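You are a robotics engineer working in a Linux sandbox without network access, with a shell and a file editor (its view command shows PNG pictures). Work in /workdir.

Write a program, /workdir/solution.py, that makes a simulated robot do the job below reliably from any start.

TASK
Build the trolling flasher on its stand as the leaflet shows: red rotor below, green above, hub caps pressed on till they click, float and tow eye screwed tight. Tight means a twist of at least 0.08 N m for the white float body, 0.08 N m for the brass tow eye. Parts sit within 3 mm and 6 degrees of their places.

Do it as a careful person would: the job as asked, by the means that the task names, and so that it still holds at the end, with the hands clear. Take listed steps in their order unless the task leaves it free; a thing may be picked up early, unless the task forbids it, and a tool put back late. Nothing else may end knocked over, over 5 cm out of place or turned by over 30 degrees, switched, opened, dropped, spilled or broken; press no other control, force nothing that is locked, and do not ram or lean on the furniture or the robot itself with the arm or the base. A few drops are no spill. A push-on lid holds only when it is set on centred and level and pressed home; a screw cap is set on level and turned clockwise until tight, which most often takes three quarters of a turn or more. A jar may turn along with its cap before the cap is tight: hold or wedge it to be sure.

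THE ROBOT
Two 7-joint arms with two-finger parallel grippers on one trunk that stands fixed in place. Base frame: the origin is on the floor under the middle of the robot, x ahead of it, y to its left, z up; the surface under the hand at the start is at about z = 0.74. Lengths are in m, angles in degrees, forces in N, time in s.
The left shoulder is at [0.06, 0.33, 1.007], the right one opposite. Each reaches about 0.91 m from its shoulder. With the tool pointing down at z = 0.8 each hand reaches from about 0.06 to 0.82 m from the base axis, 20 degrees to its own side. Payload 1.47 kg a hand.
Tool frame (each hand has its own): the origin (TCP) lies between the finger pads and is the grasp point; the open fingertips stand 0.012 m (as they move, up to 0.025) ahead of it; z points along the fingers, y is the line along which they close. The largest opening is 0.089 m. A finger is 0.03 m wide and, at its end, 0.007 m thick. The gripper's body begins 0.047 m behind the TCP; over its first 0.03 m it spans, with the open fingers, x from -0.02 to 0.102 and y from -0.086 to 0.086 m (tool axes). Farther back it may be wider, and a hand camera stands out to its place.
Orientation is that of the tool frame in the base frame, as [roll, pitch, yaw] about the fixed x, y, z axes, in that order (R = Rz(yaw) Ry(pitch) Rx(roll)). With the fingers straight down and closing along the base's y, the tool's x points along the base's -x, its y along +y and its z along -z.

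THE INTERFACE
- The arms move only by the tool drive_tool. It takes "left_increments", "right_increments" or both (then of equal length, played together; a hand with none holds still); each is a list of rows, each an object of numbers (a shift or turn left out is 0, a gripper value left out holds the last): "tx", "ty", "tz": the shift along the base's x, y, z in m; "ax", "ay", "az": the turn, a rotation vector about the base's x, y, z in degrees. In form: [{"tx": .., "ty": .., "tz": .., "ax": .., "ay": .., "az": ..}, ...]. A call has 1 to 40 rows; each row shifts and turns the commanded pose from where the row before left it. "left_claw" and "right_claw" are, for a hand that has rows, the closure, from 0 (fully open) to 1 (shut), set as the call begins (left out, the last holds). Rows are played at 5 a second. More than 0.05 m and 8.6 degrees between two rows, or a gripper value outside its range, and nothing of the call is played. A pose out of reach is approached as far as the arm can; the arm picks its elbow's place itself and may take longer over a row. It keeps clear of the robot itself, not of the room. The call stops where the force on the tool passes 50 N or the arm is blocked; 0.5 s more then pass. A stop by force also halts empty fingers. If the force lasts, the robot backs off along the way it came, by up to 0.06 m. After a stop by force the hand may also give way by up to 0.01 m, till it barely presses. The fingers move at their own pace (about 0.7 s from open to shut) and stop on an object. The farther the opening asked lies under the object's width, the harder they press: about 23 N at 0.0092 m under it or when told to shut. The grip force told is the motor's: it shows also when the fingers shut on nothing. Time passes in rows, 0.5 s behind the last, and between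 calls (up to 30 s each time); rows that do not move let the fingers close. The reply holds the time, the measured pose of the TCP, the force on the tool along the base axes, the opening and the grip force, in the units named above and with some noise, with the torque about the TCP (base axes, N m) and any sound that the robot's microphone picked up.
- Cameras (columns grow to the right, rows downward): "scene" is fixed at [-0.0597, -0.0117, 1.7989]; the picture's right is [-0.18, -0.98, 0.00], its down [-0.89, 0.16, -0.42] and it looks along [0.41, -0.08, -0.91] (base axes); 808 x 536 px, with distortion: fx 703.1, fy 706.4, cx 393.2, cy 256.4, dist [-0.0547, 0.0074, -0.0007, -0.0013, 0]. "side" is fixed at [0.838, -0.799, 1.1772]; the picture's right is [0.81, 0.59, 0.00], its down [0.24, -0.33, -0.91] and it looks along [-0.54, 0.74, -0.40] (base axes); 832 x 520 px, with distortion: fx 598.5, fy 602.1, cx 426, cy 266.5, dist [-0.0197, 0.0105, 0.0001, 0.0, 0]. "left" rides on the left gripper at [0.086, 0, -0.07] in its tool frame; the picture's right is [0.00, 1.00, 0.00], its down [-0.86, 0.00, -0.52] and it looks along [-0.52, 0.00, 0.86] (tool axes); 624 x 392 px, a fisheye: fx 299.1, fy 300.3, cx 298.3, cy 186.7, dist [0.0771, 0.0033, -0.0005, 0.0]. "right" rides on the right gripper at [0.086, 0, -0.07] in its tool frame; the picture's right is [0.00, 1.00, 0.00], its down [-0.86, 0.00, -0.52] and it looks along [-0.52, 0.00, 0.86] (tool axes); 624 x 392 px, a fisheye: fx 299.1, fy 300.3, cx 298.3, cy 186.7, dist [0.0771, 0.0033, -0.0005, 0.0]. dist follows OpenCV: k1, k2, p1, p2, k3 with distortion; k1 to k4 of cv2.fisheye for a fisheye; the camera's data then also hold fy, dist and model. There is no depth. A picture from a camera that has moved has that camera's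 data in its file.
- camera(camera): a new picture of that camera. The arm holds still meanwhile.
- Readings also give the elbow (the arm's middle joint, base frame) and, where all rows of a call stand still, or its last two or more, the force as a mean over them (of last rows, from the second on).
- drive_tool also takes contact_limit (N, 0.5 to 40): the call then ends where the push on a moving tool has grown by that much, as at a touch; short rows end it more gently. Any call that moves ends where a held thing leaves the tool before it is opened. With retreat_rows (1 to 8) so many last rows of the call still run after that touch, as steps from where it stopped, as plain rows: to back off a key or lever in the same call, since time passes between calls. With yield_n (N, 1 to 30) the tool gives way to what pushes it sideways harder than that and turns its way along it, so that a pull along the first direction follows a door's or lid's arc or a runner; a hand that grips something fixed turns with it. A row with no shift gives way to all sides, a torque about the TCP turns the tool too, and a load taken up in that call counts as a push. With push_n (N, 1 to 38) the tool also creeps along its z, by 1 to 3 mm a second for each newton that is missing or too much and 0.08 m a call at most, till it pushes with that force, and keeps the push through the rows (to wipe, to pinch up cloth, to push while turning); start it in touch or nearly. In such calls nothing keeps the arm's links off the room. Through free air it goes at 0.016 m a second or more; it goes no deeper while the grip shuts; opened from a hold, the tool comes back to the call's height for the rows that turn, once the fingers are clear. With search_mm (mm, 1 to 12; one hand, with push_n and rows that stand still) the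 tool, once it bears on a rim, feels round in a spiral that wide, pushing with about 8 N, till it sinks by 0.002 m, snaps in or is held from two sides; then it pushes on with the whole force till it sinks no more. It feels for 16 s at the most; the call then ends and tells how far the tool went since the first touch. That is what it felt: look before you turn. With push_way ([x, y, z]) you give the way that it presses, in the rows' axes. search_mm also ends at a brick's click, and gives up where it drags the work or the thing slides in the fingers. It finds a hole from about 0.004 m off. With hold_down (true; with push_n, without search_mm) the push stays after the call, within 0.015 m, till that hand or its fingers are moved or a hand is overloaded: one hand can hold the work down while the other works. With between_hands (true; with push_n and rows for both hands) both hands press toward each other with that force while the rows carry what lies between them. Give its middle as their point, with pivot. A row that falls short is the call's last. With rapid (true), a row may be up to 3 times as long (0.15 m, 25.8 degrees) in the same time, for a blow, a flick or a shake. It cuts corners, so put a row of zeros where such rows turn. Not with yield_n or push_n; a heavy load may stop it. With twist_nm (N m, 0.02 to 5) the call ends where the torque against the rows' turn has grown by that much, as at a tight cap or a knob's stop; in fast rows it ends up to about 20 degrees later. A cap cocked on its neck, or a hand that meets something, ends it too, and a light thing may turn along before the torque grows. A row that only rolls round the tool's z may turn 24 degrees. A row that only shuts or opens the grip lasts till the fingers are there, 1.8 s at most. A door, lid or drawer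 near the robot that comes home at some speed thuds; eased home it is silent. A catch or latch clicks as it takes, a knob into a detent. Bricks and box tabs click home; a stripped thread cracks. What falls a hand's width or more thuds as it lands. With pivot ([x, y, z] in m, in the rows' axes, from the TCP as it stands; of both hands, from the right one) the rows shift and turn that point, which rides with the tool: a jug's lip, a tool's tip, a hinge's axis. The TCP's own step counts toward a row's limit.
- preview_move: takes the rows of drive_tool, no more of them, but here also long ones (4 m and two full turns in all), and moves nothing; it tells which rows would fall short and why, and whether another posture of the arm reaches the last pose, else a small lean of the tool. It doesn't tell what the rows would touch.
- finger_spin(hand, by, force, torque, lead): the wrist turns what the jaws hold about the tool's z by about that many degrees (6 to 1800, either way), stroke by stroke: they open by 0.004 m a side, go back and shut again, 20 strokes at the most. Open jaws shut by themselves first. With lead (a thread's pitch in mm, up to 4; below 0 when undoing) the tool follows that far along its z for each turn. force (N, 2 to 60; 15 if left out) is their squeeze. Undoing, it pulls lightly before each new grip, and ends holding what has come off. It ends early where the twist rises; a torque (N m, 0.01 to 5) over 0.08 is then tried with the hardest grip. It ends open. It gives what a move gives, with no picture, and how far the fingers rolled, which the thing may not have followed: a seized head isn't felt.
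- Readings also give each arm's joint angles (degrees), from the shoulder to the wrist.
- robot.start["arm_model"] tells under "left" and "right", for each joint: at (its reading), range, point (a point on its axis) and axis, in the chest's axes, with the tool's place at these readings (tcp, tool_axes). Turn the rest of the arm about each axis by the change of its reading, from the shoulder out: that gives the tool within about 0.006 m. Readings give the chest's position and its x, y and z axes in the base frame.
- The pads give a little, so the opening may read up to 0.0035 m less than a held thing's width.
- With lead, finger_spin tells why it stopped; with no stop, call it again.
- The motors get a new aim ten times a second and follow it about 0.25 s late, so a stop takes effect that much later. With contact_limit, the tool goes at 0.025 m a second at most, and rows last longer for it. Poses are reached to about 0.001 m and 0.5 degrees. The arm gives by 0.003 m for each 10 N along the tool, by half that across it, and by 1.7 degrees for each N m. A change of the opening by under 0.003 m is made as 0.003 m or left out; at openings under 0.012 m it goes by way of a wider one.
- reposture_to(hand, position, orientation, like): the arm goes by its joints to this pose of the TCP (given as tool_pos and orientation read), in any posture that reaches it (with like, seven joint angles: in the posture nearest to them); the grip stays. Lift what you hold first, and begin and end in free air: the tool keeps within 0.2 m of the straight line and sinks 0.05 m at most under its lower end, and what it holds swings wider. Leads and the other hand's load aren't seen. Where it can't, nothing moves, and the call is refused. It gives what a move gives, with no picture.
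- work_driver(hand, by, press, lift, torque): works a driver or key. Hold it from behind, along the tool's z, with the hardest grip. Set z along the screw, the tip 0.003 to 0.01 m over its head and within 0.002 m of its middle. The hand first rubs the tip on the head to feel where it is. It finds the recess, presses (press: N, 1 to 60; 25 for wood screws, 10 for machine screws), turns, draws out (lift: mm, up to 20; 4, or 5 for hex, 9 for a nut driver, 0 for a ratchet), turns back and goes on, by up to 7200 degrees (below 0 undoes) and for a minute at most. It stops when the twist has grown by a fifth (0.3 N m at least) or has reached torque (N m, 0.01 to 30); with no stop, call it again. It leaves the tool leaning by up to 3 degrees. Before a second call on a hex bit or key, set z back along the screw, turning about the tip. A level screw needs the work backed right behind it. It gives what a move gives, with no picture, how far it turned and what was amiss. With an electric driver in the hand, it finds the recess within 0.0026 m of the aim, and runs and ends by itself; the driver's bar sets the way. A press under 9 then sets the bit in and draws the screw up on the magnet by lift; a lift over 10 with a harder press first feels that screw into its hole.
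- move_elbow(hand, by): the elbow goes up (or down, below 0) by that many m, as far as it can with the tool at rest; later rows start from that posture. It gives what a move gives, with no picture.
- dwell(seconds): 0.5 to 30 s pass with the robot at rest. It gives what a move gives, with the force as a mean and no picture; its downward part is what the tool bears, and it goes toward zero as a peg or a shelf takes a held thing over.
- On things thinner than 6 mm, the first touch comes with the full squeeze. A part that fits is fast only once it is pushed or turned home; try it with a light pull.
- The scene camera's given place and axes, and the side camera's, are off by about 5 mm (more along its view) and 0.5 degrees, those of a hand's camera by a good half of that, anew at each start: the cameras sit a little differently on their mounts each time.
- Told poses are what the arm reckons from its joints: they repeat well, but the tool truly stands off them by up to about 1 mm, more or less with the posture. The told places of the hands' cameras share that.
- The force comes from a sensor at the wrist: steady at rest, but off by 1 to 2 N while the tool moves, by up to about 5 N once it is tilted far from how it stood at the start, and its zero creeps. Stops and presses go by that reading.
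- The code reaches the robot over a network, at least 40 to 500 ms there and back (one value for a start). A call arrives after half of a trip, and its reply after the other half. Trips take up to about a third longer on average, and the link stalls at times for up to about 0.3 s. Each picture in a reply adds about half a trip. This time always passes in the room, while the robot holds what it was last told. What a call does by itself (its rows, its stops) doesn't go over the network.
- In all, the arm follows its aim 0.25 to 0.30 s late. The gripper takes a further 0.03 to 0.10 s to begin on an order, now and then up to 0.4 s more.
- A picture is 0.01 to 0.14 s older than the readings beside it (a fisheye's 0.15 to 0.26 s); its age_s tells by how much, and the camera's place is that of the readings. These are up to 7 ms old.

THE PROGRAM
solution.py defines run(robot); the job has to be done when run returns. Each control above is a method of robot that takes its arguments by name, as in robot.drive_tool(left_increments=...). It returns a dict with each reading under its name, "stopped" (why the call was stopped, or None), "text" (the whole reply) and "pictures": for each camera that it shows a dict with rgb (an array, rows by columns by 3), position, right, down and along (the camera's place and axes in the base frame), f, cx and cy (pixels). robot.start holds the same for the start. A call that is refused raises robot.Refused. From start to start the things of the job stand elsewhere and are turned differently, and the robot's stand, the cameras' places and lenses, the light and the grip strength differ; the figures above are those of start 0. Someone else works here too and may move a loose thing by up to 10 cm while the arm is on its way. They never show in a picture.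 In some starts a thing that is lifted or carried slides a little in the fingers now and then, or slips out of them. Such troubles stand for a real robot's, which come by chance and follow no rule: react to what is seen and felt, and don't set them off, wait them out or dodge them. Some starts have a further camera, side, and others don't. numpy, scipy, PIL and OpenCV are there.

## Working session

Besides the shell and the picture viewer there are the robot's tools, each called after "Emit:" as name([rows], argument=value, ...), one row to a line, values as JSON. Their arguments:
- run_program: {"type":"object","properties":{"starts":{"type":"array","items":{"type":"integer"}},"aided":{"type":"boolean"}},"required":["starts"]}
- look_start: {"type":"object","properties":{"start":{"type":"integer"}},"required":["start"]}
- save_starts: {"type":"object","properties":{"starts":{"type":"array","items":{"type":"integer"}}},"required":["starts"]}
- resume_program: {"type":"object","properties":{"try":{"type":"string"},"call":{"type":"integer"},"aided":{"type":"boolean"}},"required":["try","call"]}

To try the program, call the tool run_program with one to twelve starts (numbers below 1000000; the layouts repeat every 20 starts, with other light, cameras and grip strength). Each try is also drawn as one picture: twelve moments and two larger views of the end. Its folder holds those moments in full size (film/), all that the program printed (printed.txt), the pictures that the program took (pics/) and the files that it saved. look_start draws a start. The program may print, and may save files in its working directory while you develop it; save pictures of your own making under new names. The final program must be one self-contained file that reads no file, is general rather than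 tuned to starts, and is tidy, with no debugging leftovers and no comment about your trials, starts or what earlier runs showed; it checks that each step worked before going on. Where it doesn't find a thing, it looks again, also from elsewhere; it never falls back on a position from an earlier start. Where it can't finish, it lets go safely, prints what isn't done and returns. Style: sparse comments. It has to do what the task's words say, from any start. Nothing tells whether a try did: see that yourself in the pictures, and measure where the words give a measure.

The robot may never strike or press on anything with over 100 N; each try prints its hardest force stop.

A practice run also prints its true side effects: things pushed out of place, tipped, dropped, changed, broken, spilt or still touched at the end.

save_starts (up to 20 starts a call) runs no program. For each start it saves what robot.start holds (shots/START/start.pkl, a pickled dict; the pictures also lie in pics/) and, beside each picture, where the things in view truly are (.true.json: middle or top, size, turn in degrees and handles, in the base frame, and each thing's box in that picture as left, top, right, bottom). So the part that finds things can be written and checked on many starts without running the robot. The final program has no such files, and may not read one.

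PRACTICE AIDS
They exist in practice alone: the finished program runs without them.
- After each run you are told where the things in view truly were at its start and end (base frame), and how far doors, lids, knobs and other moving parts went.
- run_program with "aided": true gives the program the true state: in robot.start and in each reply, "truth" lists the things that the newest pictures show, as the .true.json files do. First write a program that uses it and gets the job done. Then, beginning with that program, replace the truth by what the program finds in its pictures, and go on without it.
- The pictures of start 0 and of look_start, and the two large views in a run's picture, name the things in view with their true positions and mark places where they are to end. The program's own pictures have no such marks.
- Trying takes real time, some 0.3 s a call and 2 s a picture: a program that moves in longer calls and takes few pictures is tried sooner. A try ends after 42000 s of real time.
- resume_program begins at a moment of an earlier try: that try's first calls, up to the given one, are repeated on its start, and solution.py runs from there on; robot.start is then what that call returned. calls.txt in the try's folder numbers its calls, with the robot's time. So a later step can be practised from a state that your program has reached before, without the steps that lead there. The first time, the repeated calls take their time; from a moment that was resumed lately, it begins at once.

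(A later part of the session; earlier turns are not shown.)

```bash
cd /workdir && cat src/h_arm.py src/i_hand.py
```

```text
# -------------------------------------------------------------------- arms

HOME = np.array([0, 0, 0, 110, 0, 70, 0.0])
DOWN = np.diag([-1.0, 1.0, -1.0])


def lean_and_yaw(R):
    """Splits tool orientations into a lean from straight down (rotation vector) and a yaw."""
    z = R[..., 2]
    axis = np.cross(-Z, z)
    lean = unit(axis + 1e-9 * X) * np.degrees(np.arctan2(np.linalg.norm(axis, axis=-1), -z[..., 2]))[..., None]
    upright = Rotation.from_rotvec(-lean, degrees=True).as_matrix() @ R @ DOWN
    return lean, np.degrees(np.arctan2(upright[..., 1, 0], upright[..., 0, 0]))


class Chain:
    """Kinematics of one arm, for many postures at once."""

    def __init__(self, model, chest):
        self.at, self.range = np.array(model['at']), np.array(model['range'])
        self.axes = unit(np.array(model['axis'])) @ chest[:3, :3].T
        self.points = apply(chest, np.array(model['point']))
        self.tool = chest @ pose(Rotation.from_matrix(np.array(model['tool_axes']).T).as_matrix(), model['tcp'])
        self.skew = np.array([np.cross(np.eye(3), a) for a in self.axes])
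        self.shoulder = self.points[0]
        T, _, axes = self.forward(HOME[None])
        self.home_azimuth = heading(T[0, :3, 3] - self.shoulder)
        self.home_yaw = lean_and_yaw(T[0, :3, :3])[1]
        self.sense = np.sign(axes[0, [0, 6], 2])

    def forward(self, q):
        a = np.radians(q - self.at)[..., None, None]
        turns = np.eye(3) + np.sin(a) * self.skew + (1 - np.cos(a)) * (self.skew @ self.skew)
        R, p = np.broadcast_to(np.eye(3), (len(q), 3, 3)), np.zeros((len(q), 3))
        points, axes = np.empty((len(q), 7, 3)), np.empty((len(q), 7, 3))
        for i in range(7):
            points[:, i], axes[:, i] = R @ self.points[i] + p, R @ self.axes[i]
            R = R @ turns[:, i]
            p = points[:, i] - R @ self.points[i]
        T = np.zeros((len(q), 4, 4))
        T[:, :3, :3], T[:, :3, 3], T[:, 3, 3] = R @ self.tool[:3, :3], R @ self.tool[:3, 3] + p, 1
        return T, points, axes

    def azimuth(self, T):
        wrist = T[..., :3, 3] - 0.22 * T[..., :3, 2] - self.shoulder
        return np.degrees(np.arctan2(wrist[..., 1], wrist[..., 0]))

    def roll(self, T):
        """Yaw of the tool from the middle of the wrist's range."""
        return wrap(lean_and_yaw(T[..., :3, :3])[1] - self.home_yaw - self.azimuth(T) + self.home_azimuth)

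    def descend(self, q, goals):
        pull = np.array([0, 0, 2e-5, 0, 3e-6, 0, 0])
        for _ in range(18):
            T, points, axes = self.forward(q)
            miss = np.c_[goals[:, :3, 3] - T[:, :3, 3],
                         0.2 * Rotation.from_matrix(goals[:, :3, :3] @ T[:, :3, :3].transpose(0, 2, 1)).as_rotvec()]
            J = np.concatenate([np.cross(axes, T[:, None, :3, 3] - points), 0.2 * axes], 2)
            H = J @ J.transpose(0, 2, 1) + np.diag(pull + 1e-4)
            step = np.linalg.solve(H, J @ miss[..., None] - (10 * pull * np.radians(q))[..., None])[..., 0]
            q = q + np.degrees(step) * np.minimum(1, 0.5 / (np.abs(step).max(1, keepdims=True) + 1e-9))
            q = np.c_[np.clip(q, *self.range.T)[:, :6], wrap(q[:, 6])]
        room = np.minimum(q - self.range[:, 0], self.range[:, 1] - q)
        cost = 2 * (np.maximum(0, 1 - room / [45, 45, 45, 25, 45, 45, 45]) ** 2).sum(1) + (q[:, 4] / 110) ** 2
        cost += 0.4 * np.maximum(0, 1 - np.abs(q[:, 5]) / 25) + np.maximum(0, 1 - q[:, 3] / 60) ** 2 * 8
        bad = (np.linalg.norm(miss, axis=1) > 0.005) | (room.min(1) < 9) | (q[:, 3] < 30)
        return q, np.where(bad, np.inf, cost)

    def solve(self, goals):
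        """Elbow-up postures for the tool poses, and a cost for each (infinite where out of reach)."""
        seed = np.tile(HOME, (len(goals), 1))
        seed[:, 0] = self.sense[0] * wrap(self.azimuth(goals) - self.home_azimuth)
        seed[:, 6] = self.sense[1] * self.roll(goals)
        q, cost = self.descend(seed, goals)
        twisted = np.flatnonzero(np.abs(q[:, 4]) > 90)
        if len(twisted):
            seed = q[twisted] * [1, 1, 1, 1, 1, -1, 1] - np.sign(q[twisted, 4:5]) * [0, 0, 0, 0, 180, 0, 180]
            other, other_cost = self.descend(seed, goals[twisted])
            better = other_cost < cost[twisted]
            q[twisted[better]], cost[twisted[better]] = other[better], other_cost[better]
        return q, cost

    def posture(self, T):
        q, cost = self.solve(T[None])
        return q[0] if np.isfinite(cost[0]) else None

    def balls(self, q):
        """Middles of the balls (of BALL_RADII) that stand for the arm and its gripper."""
        (T,), (p,), (axes,) = self.forward(q[None])
        forearm = axes[4] * np.sign(axes[4] @ (p[4] - p[3]))
        return np.vstack([(p[1] + p[2]) / 2, p[2], p[3], p[4] - np.outer([0.32, 0.24, 0.16, 0.08, 0], forearm),
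                          apply(T, [[0, 0, -0.25], [0, 0, -0.17], [0, 0, -0.08], [0, 0, -0.01], [0.086, 0, -0.075]])])


BALL_RADII = np.array([70, 80, 85, 70, 65, 65, 70, 70, 55, 50, 90, 50, 30]) * MM
ARM_BALLS = np.arange(len(BALL_RADII)) < 8


OPEN = 88.9
STILL = [{}]


class Setback(Exception):
    """Something went wrong that another attempt may mend."""


def line(A, B, step, degrees=6.0):
    far, turned_by = gap(A, B)
    count = max(1, math.ceil(max(far / step, turned_by / degrees) - 1e-6))
    return [between(A, B, (k + 1) / count) for k in range(count)]


def backed(T, distance):
    return shifted(T, -distance * T[:3, 2])


class Hand:
    """One arm with its gripper and camera. Openings are in mm."""

    def __init__(self, rig, name, chain):
        self.rig, self.name, self.chain = rig, name, chain
        self.side = 1 if name == 'left' else -1
        self.mount, self.cast, self.bias = MOUNT, 0.0, np.zeros(3)
        self.held = self.grip = self.width = self.sets = None

    def read(self, reply):
        R = Rotation.from_euler('xyz', reply[self.name + '_orientation'], degrees=True).as_matrix()
        self.told = pose(R, reply[self.name + '_tool_pos'])
        self.q = np.array(reply[self.name + '_joint angles'])
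        self.opening = reply[self.name + '_opening'] / MM
        self.force = np.array(reply[self.name + '_wrist_force'])
        self.moment = np.array(reply[self.name + '_moment'])

    @property
    def T(self):
        """The tool's pose, as its camera's data have it."""
        return shifted(self.told, self.bias)

    @property
    def other(self):
        return self.rig.hands[OTHER[self.name]]

    @property
    def load(self):
        """The held part, as a list of (shape, pose in the tool frame)."""
        return [(self.held.shape, self.grip)] if self.held else []

    def stance(self, T=None, q=None, opening=None):
        return Stance(self.chain, self.T if T is None else T, self.q if q is None else q,
                      self.opening if opening is None else opening, self.load)

    def call(self, name, **arguments):
        reply = self.rig.call(name, **arguments)
        for hand in (self, self.other):
            if hand.held and (hand.opening < hand.width - 4.5 or hand is self and 'left the' in (reply['stopped'] or '')):
                kind, hand.held = hand.held, None
                raise Setback(f'the {kind.name} slipped out of the fingers')
        return reply

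    def drive(self, poses, opening=None, rest=0, **options):
        """Goes through the poses. Returns why it was stopped, if it was."""
        poses = [self.T, *poses]
        rows = [dict(zip(('tx', 'ty', 'tz', 'ax', 'ay', 'az'), np.r_[B[:3, 3] - A[:3, 3], turn_of(B @ inv(A))].tolist()))
                for A, B in itertools.pairwise(poses)] + STILL * rest
        if opening is not None:
            options[self.name + '_claw'] = float(np.clip(1 - opening / OPEN, 0, 1))
        for k in range(0, len(rows), 40):
            stopped = self.call('drive_tool', **{self.name + '_increments': rows[k:k + 40]}, **options)['stopped']
            if stopped: note('stopped', self.name, stopped[:150], self.force)
            if stopped:
                return stopped
        return None

    def glide(self, goal, opening=None):
        """A straight move through free air."""
        if self.drive(line(self.T, goal, 0.025, 8), opening) or gap(self.T, goal)[0] > 0.006:
            raise Setback(f'the {self.name} arm was held up')

    def close_in(self, goal, within=0.45 * MM, free=None):
        """Corrects the small errors that the joints leave, except along the direction `free`."""
        for _ in range(4):
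            miss = goal[:3, 3] - self.T[:3, 3]
            if norm(miss if free is None else np.cross(miss, free)) < within and gap(self.T, goal)[1] < 0.6:
                return
            self.drive([between(self.T, goal, 0.85)])

    def jaws(self, opening):
        self.drive([], opening, rest=1)

    def reposture(self, T, q):
        T = shifted(T, -self.bias)
        angles = Rotation.from_matrix(T[:3, :3]).as_euler('xyz', degrees=True)
        reply = self.call('reposture_to', hand=self.name, position=T[:3, 3].tolist(), orientation=angles.tolist(),
                          like=q.tolist())
        if np.abs(self.q - q).max() > 12: note('posture off', self.q, q)
        if reply['stopped']:
            raise Setback(f'the {self.name} arm was held up')

    def look(self):
        view = View(self.rig.robot.camera(camera=self.name)['pictures'][self.name], self.cast)
        view.tool = view.T @ inv(MOUNT)
        self.bias = view.tool[:3, 3] - self.told[:3, 3]
        view.T = view.tool @ self.mount
        view.hands = gripper(view.tool, self.opening + 0.8)[:2] + gripper(self.other.T, self.other.opening + 0.8)
        return view

    def tune(self, views):
        """Learns the camera's place and colours from some of its views with open fingers, and corrects these."""
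        self.mount, self.cast = calibrate(views, self.opening + 0.8), colour_cast([view.rgb for view in views])
        for view in views:
            view.T, view.cast = view.tool @ self.mount, self.cast
        return views


class Rig:
    def __init__(self, robot):
        self.robot, start = robot, robot.start
        chest = pose(Rotation.from_matrix(np.array(start['chest axes']).T).as_matrix(), start['chest position'])
        self.hands = {name: Hand(self, name, Chain(start['arm_model'][name], chest)) for name in HANDS}
        for hand in self.hands.values():
            hand.read(start)

    def call(self, name, **arguments):
        self.reply = reply = getattr(self.robot, name)(**arguments)
        for hand in self.hands.values():
            hand.read(reply)
        return reply


# --------------------------------------------------------- keeping clear

# Straight moves by which a hand gets into free air: back along its fingers, out to its own side, and up.
WAYS_OUT = np.array([(0, 0, 0), (0, 0, 3), (4, 0, 0), (0, 0, 7), (9, 0, 0), (0, 7, 2), (0, 0, 12), (8, 0, 8), (3, 13, 5),
                     (0, 0, 18)]) / 100
BALL_SIDES = unit([[0, 0, -1], [0.87, 0, -0.5], [0, 1, -0.1], [0.7, 0.7, -0.2], [0, -1, -0.3]])


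def apart(these, those, reach):
    """Least distance between two lists of (shape, pose), up to `reach`."""
    if not those:
        return reach
    middles, radii = np.array([apply(T, s.middle) for s, T in those]), np.array([s.radius for s, _ in those])
    for shape, T in these:
        back = inv(T)
        outside = np.linalg.norm(np.maximum(np.abs(apply(back, middles) - shape.middle) - shape.half, 0), axis=1)
        for k in np.flatnonzero(outside < radii + reach):
            other, S = those[k][0], back @ those[k][1]
            reach = other.nearest(apply(inv(S), shape.vertices), shape.nearest(apply(S, other.cloud), reach))
    return reach


class Stance:
    """The room that an arm takes up, with its gripper and what that holds."""

    def __init__(self, chain, T, q, opening, load=()):
        self.bodies = gripper(T, opening) + [(shape, T @ grip) for shape, grip in load]
        self.balls = chain.balls(q)


class Space:
    """What a hand has to keep clear of: the room, some bodies, and stances of the other arm."""

    def __init__(self, room, bodies, others=()):
        self.room, self.bodies, self.others = room, bodies, others

    def of_points(self, points, reach=0.004):
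        flat = points.reshape(-1, 3)
        d, low, high = self.room.distance(flat), flat.min(0), flat.max(0)
        for shape, T in self.bodies:
            middle = apply(T, shape.middle)
            if norm(middle - np.clip(middle, low, high)) < shape.radius + reach:
                local = apply(inv(T), flat)
                near = (np.abs(local - shape.middle) < shape.half + reach).all(1)
                d[near] = np.minimum(d[near], shape.distance(local[near]))
        return d.reshape(points.shape[:-1])

    def of_bodies(self, bodies, reach):
        for shape, T in bodies:
            reach = min(reach, self.room.distance(apply(T, shape.cloud)).min())
        return apart(bodies, self.bodies, reach) if reach > -MM else reach

    def of_arms(self, stance, reach):
        points = stance.balls[ARM_BALLS, None] + (BALL_RADII[ARM_BALLS, None, None] + 0.01) * BALL_SIDES
        reach = min(reach, self.room.above(points).min())
        for other in self.others:
            gaps = np.linalg.norm(stance.balls[:, None] - other.balls, axis=2) - BALL_RADII[:, None] - BALL_RADII
            reach = min(reach, gaps[ARM_BALLS[:, None] | ARM_BALLS].min())
        return reach

    def from_others(self, stance, reach):
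        reach = self.of_arms(stance, reach)
        for other in self.others:
            reach = apart(stance.bodies, other.bodies, reach + 0.006) - 0.006 if reach > -MM else reach
        return reach

    def clearance(self, stance, reach=0.012):
        reach = self.from_others(stance, reach)
        return self.of_bodies(stance.bodies, reach) if reach > -MM else reach

    def route(self, hand, goal):
        """Legs to the goal: (pose, None) for a straight move, (pose, joint angles) for a move by the joints."""
        ends = hand.T, goal
        ways = np.array([[shifted(backed(T, back), [0, out * hand.side, up]) for back, out, up in WAYS_OUT] for T in ends])
        qs, costs = (a.reshape(2, len(WAYS_OUT), -1) for a in hand.chain.solve(ways.reshape(-1, 4, 4)))
        usable = np.isfinite(costs[..., 0]) & (np.abs(qs - qs[:, :1]).max(2) < 60)
        if not usable[1, 0]:
            return None
        qs[0], usable[0, 0] = hand.q + qs[0] - qs[0, 0], True
        margins = [self.clearance(hand.stance(T, q)) for T, q in zip(ends, qs[:, 0])]
        if margins[1] < MM:
            return None

        def straight(P, Q, q, margin):
            return all(self.clearance(hand.stance(T, q)) > margin for T in line(P, Q, 0.012))

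        @functools.cache
        def leads_out(end, k):
            return (self.clearance(hand.stance(ways[end, k], qs[end, k])) > 0.01
                    and straight(ends[end], ways[end, k], qs[end, k], min(margins[end], 0.005) - MM))

        def swung(qa, qb):
            count = int(np.abs((qb - qa) * [1, 1, 1, 1, 0.6, 0.6, 0.4]).max() / 2.5) + 3
            steps = np.linspace(qa, qb, count)
            poses = hand.chain.forward(steps)[0]
            points = poses[:, :3, 3]
            stray = np.linalg.norm(points - np.linspace(points[0], points[-1], count), axis=1).max()
            if stray > 0.18 or points[:, 2].min() < points[[0, -1], 2].min() - 0.04:
                return False
            order = np.argsort(np.arange(1, count - 1) * 0.618 % 1) + 1
            return all(self.clearance(hand.stance(poses[k], steps[k])) > 0.009 for k in order)

        far, turned_by = gap(*ends)
        if far < 0.3 * MM and turned_by < 0.3:
            return []
        if (far < 0.08 and turned_by < 30 and np.abs(hand.q - qs[1, 0]).max() < 45
                and straight(*ends, qs[1, 0], min(margins) - 2 * MM)):
            return [(goal, None)]
        detours = np.where(usable, np.linalg.norm(WAYS_OUT, axis=1) + 0.06 * WAYS_OUT.any(1), np.inf)
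        for a, b in sorted(itertools.product(*map(np.flatnonzero, usable)), key=lambda k: detours[0, k[0]] + detours[1, k[1]]):
            if leads_out(0, a) and leads_out(1, b) and swung(qs[0, a], qs[1, b]):
                return [(ways[0, a], None)] * bool(a) + [(ways[1, b], qs[1, b])] + [(goal, None)] * bool(b)
        return None
```

```bash
cd /workdir && cat src/j_plan.py src/k_tower.py
```

```text
# ------------------------------------------------------------------ grasps

# Room (mm a side) between pads and part before a grip, and on letting go.
GAPE, LEEWAY = 3.5, 2.5
STANDOFF = 0.05


def face(x=(0, 0), y=(0, 0), z=(0, 0)):
    return box(*[np.linspace(a, b, int((b - a) / 1.2) + 1) for a, b in (x, y, z)])


def pinches(kind):
    """Ways to squeeze a part: closing direction, width, points between the pads, step between grasps, and a cost.

    The part can be set on from those that cost less than 0.5.
    """
    if kind.sort == 'keel':
        return [(Y, 12, face(x=(-18, 18), z=(0, 32)), 4, 0), (X, 36, face(y=(-6, 6), z=(0, 32)), 4, 0.3),
                (X, 5, face(z=(34, 86)), 5, 1), (Y, 5, face(z=(34, 86)), 5, 1)]
    if kind.sort == 'bead':
        return [(Y, 14.8, face(z=(1.5, 10.5)), 2, 0), (Z, 12, lathe((5, 6), sides=12), 3, 0.7)]
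    if kind.sort == 'hub':
        return [(turn(Z * a) @ Y, *pinch) for a in range(0, 90, 15)
                for pinch in ((15, face(z=(11.5, 24)), 3, 0), (56, face(z=(0, 11.5)), 3, 0.3))]
    if kind.sort == 'cap':
        return [(Y, 17.4, face(z=(1.5, 10.3)), 1.5, 0), (Y, 47, face(z=(-2, 3.5)), 3, 1)]
    if kind.sort == 'float':
        return [(Y, 5, face(z=(46, 110)), 6, 0), (Y, 30, face(z=(15, 35)), 4, 0.5), (Y, 16, face(z=(0, 7.4)), 3, 0.7)]
    if kind.sort == 'eye':
        return [(Y, 4, face(x=(-10, 10), z=(13, 28)), 3, 0),
                *[(turn(Z * a) @ X, 14, face(z=(0, 7.5)), 2, 0.5) for a in (0, 45, 90, 135)]]
    pitch = turn(X * (30 if kind.colour == RED else -30))
    return [(Y, 12, face(x=(-7.5, 11), z=(0, 11)), 2, 0),
            (pitch @ Z, 1, face(x=(22, 62), y=(-12, 12))[::3] @ pitch.T + [0, 0, 5.5], 6, 0.7),
            (Y, 8, face(x=(-4, 4), z=(-9, 0)), 3, 0.5), (X, 8, face(y=(-4, 4), z=(-9, 0)), 3, 0.5)]


def pad_places(faces, cloud, width, step):
    """Where the pads' ends may lie (x and z of the tool's axes, in which the points are given), with a cost for each."""
    reach = int((np.ptp(faces[:, 0]) / 2 + 13) / step)
    x = (faces[:, 0].min() + faces[:, 0].max()) / 2 + step * np.arange(-reach, reach + 1)
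    z = np.arange(faces[:, 2].min() + 3.5, faces[:, 2].max() + 3.7 + step, min(step * 0.7, 4))
    grid = len(z), len(x)
    x, z = (a.reshape(-1, 1) for a in np.meshgrid(x, z))
    weight = np.clip(np.minimum(14.7 - np.abs(faces[:, 0] - x), 19.4 - np.abs(faces[:, 2] - z + 20.6)) / 2.5, 0, 1)
    share = weight / (weight.sum(1, keepdims=True) + 1e-9)
    middle = share @ faces
    spread = np.sqrt(np.maximum(share @ (faces ** 2).sum(1) - (middle ** 2).sum(1), 0)) * weight.max(1)
    out, aside, ahead = np.abs(cloud[:, 1] - faces[0, 1]) - width / 2, np.abs(cloud[:, 0] - x), cloud[:, 2] - z
    finger = np.maximum(np.maximum(aside - 15, ahead), out - GAPE - np.where(ahead < -9, 14, 7.2))
    palm = np.maximum(aside - 32, ahead + finger_tip(width) + 47) - 3
    spare = np.minimum(np.where(out > 0.4, finger, 9), palm).min(1)
    cost = 2.5 / (spread + 0.01) + 0.015 * np.abs(middle[:, 0] - x[:, 0]) + 0.25 * np.maximum(0, 3 - spare)
    cost = np.where((spread > 1.3) & (spare > 1), cost, 99).reshape(grid)
    shallower = np.minimum.accumulate(np.vstack([np.full(grid[1], 99), cost[:-1]]))
    return np.c_[x, z, cost.ravel()][(cost < shallower - 0.02).ravel()]


class Grasps:
    """Poses of the tool in a part's frame. Those of one family differ only by a shift."""

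    def __init__(self, rows):
        self.T, self.width, self.cost, self.sets, family = (np.array(column) for column in zip(*rows))
        _, self.first, self.family = np.unique(family, return_index=True, return_inverse=True)

    def fingers(self, gape):
        """Points on the fingers' ends, in the part's frame."""
        x, side, out, z = np.array([*itertools.product((-14, 0, 14), (-1, 1), (0, 7.2 + gape), (0,)),
                                    *itertools.product((-15, 15), (-1, 1), (5,), (-9, -20))]).T
        tips = np.array([finger_tip(w) for w in self.width])[:, None]
        local = np.stack(np.broadcast_arrays(x, side * (self.width[:, None] / 2 + out), tips + z), -1) * MM
        return local @ self.T[:, :3, :3].transpose(0, 2, 1) + self.T[:, None, :3, 3]


@functools.cache
def grasps_of(kind):
    cloud = np.vstack([kind.shape.cloud, kind.shape.edge[kind.shape.sharp]]) / MM
    rows, families = [], itertools.count(0, 2)
    for closing, width, faces, step, extra in pinches(kind):
        for a in range(0, 360, 10 if kind.sort == 'vane' and not extra else 15):
            R = turn(closing * a) @ frame(closing, -Z if abs(closing[2]) < 0.8 else X)[:3, :3]
            family, y = next(families), faces[0] @ R[:, 1]
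            for x, z, cost in pad_places(faces @ R, cloud @ R, width, step):
                T = pose(R, R @ [x, y, z - finger_tip(width)] * MM)
                straight = a == 0 and abs(x) < 0.1
                sets = extra < 0.5 and (straight or kind.sort not in ('cap', 'float', 'eye'))
                rows += [(T @ pose(turn(Z * 180 * k)), width, cost + extra, sets, family + k) for k in (0, 1)]
    return Grasps(rows)


def twins(kind, T):
    """The poses in which a part looks just as it does in this one."""
    poses = [T @ pose(turn(Z * a)) for a in range(0, 360, kind.spin or 15)]
    if kind.sort == 'bead':
        poses += [S @ pose(turn(X * 180), Z * 12 * MM) for S in poses]
    return np.array(poses)


def cheapest(bounds, exact, tries=400):
    """The best of exact(i), a tuple that begins with a cost no less than bounds[i], or None."""
    best = None
    for i in np.argsort(bounds, kind='stable')[:tries]:
        if bounds[i] >= (best[0] - 0.15 if best else np.inf):
            break
        found = exact(i)
        if found and (not best or found[0] < best[0]):
            best = found
    return best


def crowding(clear):
    return np.where(clear > 0.7 * MM, 0.35 * np.maximum(0, 3.5 - clear / MM), np.inf)


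class Holds:
    """How well a hand can take a part at one of some places, or set it on there, with each grasp."""

    def __init__(self, hand, grasps, places, space, setting):
        self.hand, self.grasps, self.places, self.space, self.setting = hand, grasps, places, space, setting
        self.gape = LEEWAY if setting else GAPE
        tools = places[:, None] @ grasps.T[grasps.first]
        lean = np.degrees(np.arccos(np.clip(-tools[..., 2, 2], -1, 1)))
        tried = (lean < 78) & (np.bincount(grasps.family, grasps.sets) >= setting)
        self.q, cost = np.zeros((*lean.shape, 7)), np.full(lean.shape, np.inf)
        if tried.any():
            self.q[tried], cost[tried] = hand.chain.solve(tools[tried])
        cost += 6 * np.maximum(0, (space.room.stand[1, 3] - tools[..., 1, 3] + 0.2 * tools[..., 1, 2]) * hand.side)
        self.loose = np.where(grasps.sets >= setting, (cost + (lean / 50) ** 2)[:, grasps.family], np.inf)
        self.bounds, self.fingers = self.loose.copy(), grasps.fingers(self.gape)
        for bounds, T in zip(self.bounds, places):
            ok = np.isfinite(bounds)
            if ok.any():
                bounds[ok] += crowding(space.of_points(apply(T, self.fingers[ok])).min(1))
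        self.bound, self.known = self.bounds.min(0), {}

    def check(self, place, g):
        T, q = self.places[place] @ self.grasps.T[g], self.q[place, self.grasps.family[g]]
        opening = self.grasps.width[g] + 2 * self.gape
        near = self.space.of_bodies(gripper(T, self.grasps.width[g])[:1], 0.004)
        way = Z if self.setting else -T[:3, 2]
        for far in (0, 0.012, 0.028, STANDOFF):
            if near > 0.7 * MM:
                stance = Stance(self.hand.chain, shifted(T, way * far), q, opening)
                near = min(near, self.space.of_bodies(stance.bodies[1:], 0.008) - 0.003,
                           self.space.of_arms(stance, 0.004), self.space.of_bodies(stance.bodies[:1], 0.004))
        if near > 0.7 * MM:
            return max(self.bounds[place, g], self.loose[place, g] + crowding(near)), self.places[place]

    def exact(self, g):
        """Cost and place for one grasp, or None."""
        if g not in self.known:
            self.known[g] = cheapest(self.bounds[:, g], lambda place: self.check(place, g))
        return self.known[g]


def taking_over(G, width, ends):
    """Cost and grasp for a hand that takes a part over from the grasp G and then sets it on."""
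    grasps, giver = ends.grasps, gripper(G, width + 2 * LEEWAY)
    spread = np.degrees(np.arccos(np.clip(grasps.T[:, :3, 2] @ G[:3, 2], -1, 1)))
    loose = np.where((spread > 55) & (spread < 145), grasps.cost + ((spread - 90) / 45) ** 2, np.inf)
    bounds = loose + ends.bound
    ok = np.flatnonzero(np.isfinite(bounds))
    if len(ok):
        points = apply(inv(G), ends.fingers[ok].reshape(-1, 3))
        bounds[ok] += crowding(giver[0][0].distance(points).reshape(len(ok), -1).min(1) - MM)

    def exact(g):
        near, opening = 0.005, grasps.width[g] + 2 * GAPE
        for a, b in ((0, 0), (0.012, 0), (0, 0.012), (0.03, 0), (0, 0.03)):
            if near > 1.7 * MM:
                these, those = gripper(backed(G, a), width + 2 * LEEWAY), gripper(backed(grasps.T[g], b), opening)
                near = min(apart(these[:1], those[:1], near), apart(these[1:], those, 0.009) - 0.004,
                           apart(these[:1], those[1:], 0.009) - 0.004)
        end = near > 1.7 * MM and ends.exact(g)
        return end and (max(bounds[g], loose[g] + end[0] + crowding(near - MM)), g)

    return cheapest(bounds, exact, 25)


def plan_pick(starts, ends):
    """Cost, hand, grasp, the part's pose for it, and whether the other hand has to take over; or None."""
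    plans = []
    for hand, start in starts.items():
        def direct(g):
            first = start.exact(g)
            last = first and ends[hand].exact(g)
            return last and (start.grasps.cost[g] + first[0] + last[0], hand, g, first[1], False)

        plans.append(cheapest(start.grasps.cost + start.bound + ends[hand].bound, direct))
    for hand, start in starts.items():
        def handed(g):
            first = start.exact(g)
            last = first and taking_over(start.grasps.T[g], start.grasps.width[g], ends[hand.other])
            return last and (start.grasps.cost[g] + first[0] + last[0] + 2, hand, g, first[1], True)

        bounds = start.grasps.cost + start.bound + (start.grasps.cost + ends[hand.other].bound).min() + 2.6
        limit = min([plan[0] for plan in plans if plan], default=np.inf)
        plans.append(cheapest(np.where(bounds < limit, bounds, np.inf), handed))
    return min((plan for plan in plans if plan), key=lambda plan: plan[0], default=None)


def plan_meeting(giver, G, width, space):
    """Where in the air the other hand can take the giver's part with the grasp G: the part's pose, or None."""
    taker, own = giver.other, inv(giver.grip)
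    local = frame(own[:3, 2] - G[:3, 2], own[:3, 2] + G[:3, 2], (own[:3, 3] + G[:3, 3]) / 2)
    across, centre = -Y * giver.side, space.room.stand[:3, 3]
    places, bounds = [], []
    for x, y, z, yaw, pitch in itertools.product((-0.1, 0), (-0.24, -0.16, 0.16, 0.24), (0.09, 0.14, 0.2, 0.27),
                                                 (-30, 0, 30), (-25, 0)):
        spot = np.array([np.mean([T[0, 3] for _, T in space.room.trays]) + 0.03 + x, centre[1] + y, TABLE + z])
        R = turn(Z * yaw) @ turn(Y * pitch)
        places.append(frame(R @ across, R @ -Z, spot) @ inv(local))
        bounds.append(5 * z + 2 * norm(spot - giver.T[:3, 3]))
    places = np.array(places)
    (qa, first), (qb, second) = giver.chain.solve(places @ own), taker.chain.solve(places @ G)

    def exact(i):
        held = giver.stance(places[i] @ own, qa[i])
        stances = [held, Stance(giver.chain, backed(places[i] @ own, STANDOFF), qa[i], giver.opening + 2 * LEEWAY),
                   Stance(taker.chain, places[i] @ G, qb[i], width + 2 * GAPE),
                   Stance(taker.chain, backed(places[i] @ G, STANDOFF), qb[i], OPEN)]
        if (all(space.clearance(stance, 0.02) > 0.018 for stance in stances)
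                and Space(space.room, [], [held]).of_arms(stances[2], 0.01) > 0.005):
            return bounds[i], places[i]

    bounds = bounds + first + second
    found = cheapest(bounds, exact)
    return found and found[1]


def outlooks():
    """Tool poses whose camera looks at the origin, each with the camera's direction from there and a cost."""
    rows = []
    for yaw, rise, far, roll, off in itertools.product(range(0, 360, 15), (12, 22, 35, 50, 65), (0.15, 0.18, 0.22, 0.28),
                                                       (-50, 0, 50), (-20, -5, 10)):
        R = turn(Z * yaw) @ turn(Y * rise)
        T = frame(R @ Z, R @ X, R @ X * -far) @ pose(turn(Z * roll) @ turn(X * off)) @ inv(MOUNT)
        rows.append((T, R @ -X, (far - 0.15) * 14 + (angle(T[:3, 2], -Z) / 75) ** 2))
    return [np.array(column) for column in zip(*rows)]


OUTLOOKS, OUTLOOK_SIDES, OUTLOOK_COSTS = outlooks()
OUTERMOST = np.vstack([box((-15, 15), (-50, 50), (12,)), box((0,), (-80, 80), (-45,)), box((-22, 32), (-53, 53), (-47, -110)),
                       box((-57, 104), (0,), (-85,))]) * MM


def plan_look(hand, points, space, bodies, side=None, apart_by=80, rise=40):
    """A pose from which the hand's camera shows the points past the bodies, from `apart_by` degrees off a side."""
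    centre = points.mean(0)
    poses = np.concatenate([OUTLOOKS, [shifted(hand.T, -centre)]])
    poses[:, :3, 3] += centre
    camera = hand.T @ MOUNT
    far, aim = norm(camera[:3, 3] - centre), angle(camera[:3, 2], centre - camera[:3, 3])
    sides = np.vstack([OUTLOOK_SIDES, unit(camera[:3, 3] - centre)])
    bounds = np.r_[OUTLOOK_COSTS, (far - 0.15) * 14 if aim < 24 else np.inf]
    bounds += ((np.degrees(np.arcsin(sides[:, 2])) - rise) / 35) ** 2
    if side is not None:
        bounds += ((np.degrees(np.arccos(np.clip(sides @ unit(side), -1, 1))) - apart_by) / (0.45 * apart_by)) ** 2
    bounds += 12 * np.maximum(0, 0.1 - (poses[:, :3, 3] - 0.1 * poses[:, :3, 2] - space.room.stand[:3, 3])[:, 1] * hand.side)
    bounds += np.abs(hand.chain.roll(poses) - hand.chain.roll(hand.T)) / 300
    tried = np.flatnonzero(bounds < bounds.min() + 6)
    around = Space(space.room, space.bodies + [body for other in space.others for body in other.bodies[1:]])
    corners = OUTERMOST @ poses[tried, :3, :3].transpose(0, 2, 1) + poses[tried, None, :3, 3]
    bounds[tried[around.of_points(corners, 0.02).min(1) < 0.018]] = np.inf
    bounds += 2 * np.maximum(0, poses[:, :2, 2] @ unit(hand.chain.shoulder - centre)[:2])
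    tried = np.argsort(bounds)[:300]
    q, cost = hand.chain.solve(poses[tried])

    def exact(i):
        T = poses[tried[i]]
        eye = apply(T, MOUNT[:3, 3])
        if space.clearance(hand.stance(T, q[i], OPEN), 0.014) > 0.012:
            hidden = np.any([shape.hides(apply(inv(S), eye), apply(inv(S), points), -4 * MM)
                             for shape, S in bodies + gripper(T, OPEN)[:1]], 0)
            return bounds[tried[i]] + cost[i] + 3 * hidden.mean(), T

    found = cheapest(bounds[tried] + cost, exact, 150)
    return found and found[1]


# --------------------------------------------------------------- the tower

# The leaflet's order, with the height (mm) of each part's seat above the table.
STEPS = [('keel', 14), ('bead', 46), ('red hub', 58), *[('red vane', 69.5)] * 4, ('red cap', 82), ('float', 92),
         ('bead', 136), ('green hub', 148), *[('green vane', 159.5)] * 4, ('green cap', 172), ('bead', 182), ('eye', 194)]
KEEL_ROD = Shape([(vertices / MM, colour) for vertices, colour in KEEL.solids[1:]])


def bodies_of(things):
    return [(thing.shape, thing.T) for thing in things]


class Tower:
    """What has been built on the stand so far."""

    def __init__(self, room):
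        self.room, self.parts = room, []

    @property
    def wanted(self):
        return KINDS[STEPS[len(self.parts)][0]]

    def last(self, *sorts):
        return next((part for part in reversed(self.parts) if part.kind.sort in sorts), None)

    def seats(self):
        """The poses in which the next part is at home."""
        if self.wanted.sort != 'vane':
            return twins(self.wanted, shifted(self.room.stand, Z * STEPS[len(self.parts)][1] * MM))[:24]
        holes = [T @ pose(None, [HOLE_RADIUS, 0, 0.0115]) for T in twins(self.last('hub').kind, self.last('hub').T)]
        return np.array([T for T in holes if all(gap(T, part.T)[0] > 0.005 for part in self.parts)])

    def entry(self):
        """How far above its seat the next part begins to go in."""
        if self.wanted.sort in ('keel', 'vane'):
            return 0.019 if self.wanted.sort == 'keel' else 0.01
        shaft = self.last('keel', 'float')
        return apply(shaft.T, shaft.shape.vertices)[:, 2].max() - self.seats()[0, 2, 3]

    def head(self):
        """The topmost parts that turn as one."""
        base = self.last('float') or self.last('hub') or self.last('keel')
        return self.parts[self.parts.index(base):] if base else []

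    def landmark(self, F):
        """The shape, in the frame F, by which the next seat is found, and the bodies that only stand in the way."""
        head = self.head()
        if not head:
            return joined([(STAND, inv(F) @ self.room.stand)]), self.room.trays
        bodies = bodies_of(head) + [(KEEL_ROD, self.parts[0].T)] * (head[0].kind.sort == 'hub')
        rest = [part for part in self.parts[1:] if part not in head]
        return joined([(shape, inv(F) @ T) for shape, T in bodies]), bodies_of(rest) + [(STAND, self.room.stand)]

    def move(self, D, things):
        for thing in things:
            thing.T = D @ thing.T
```

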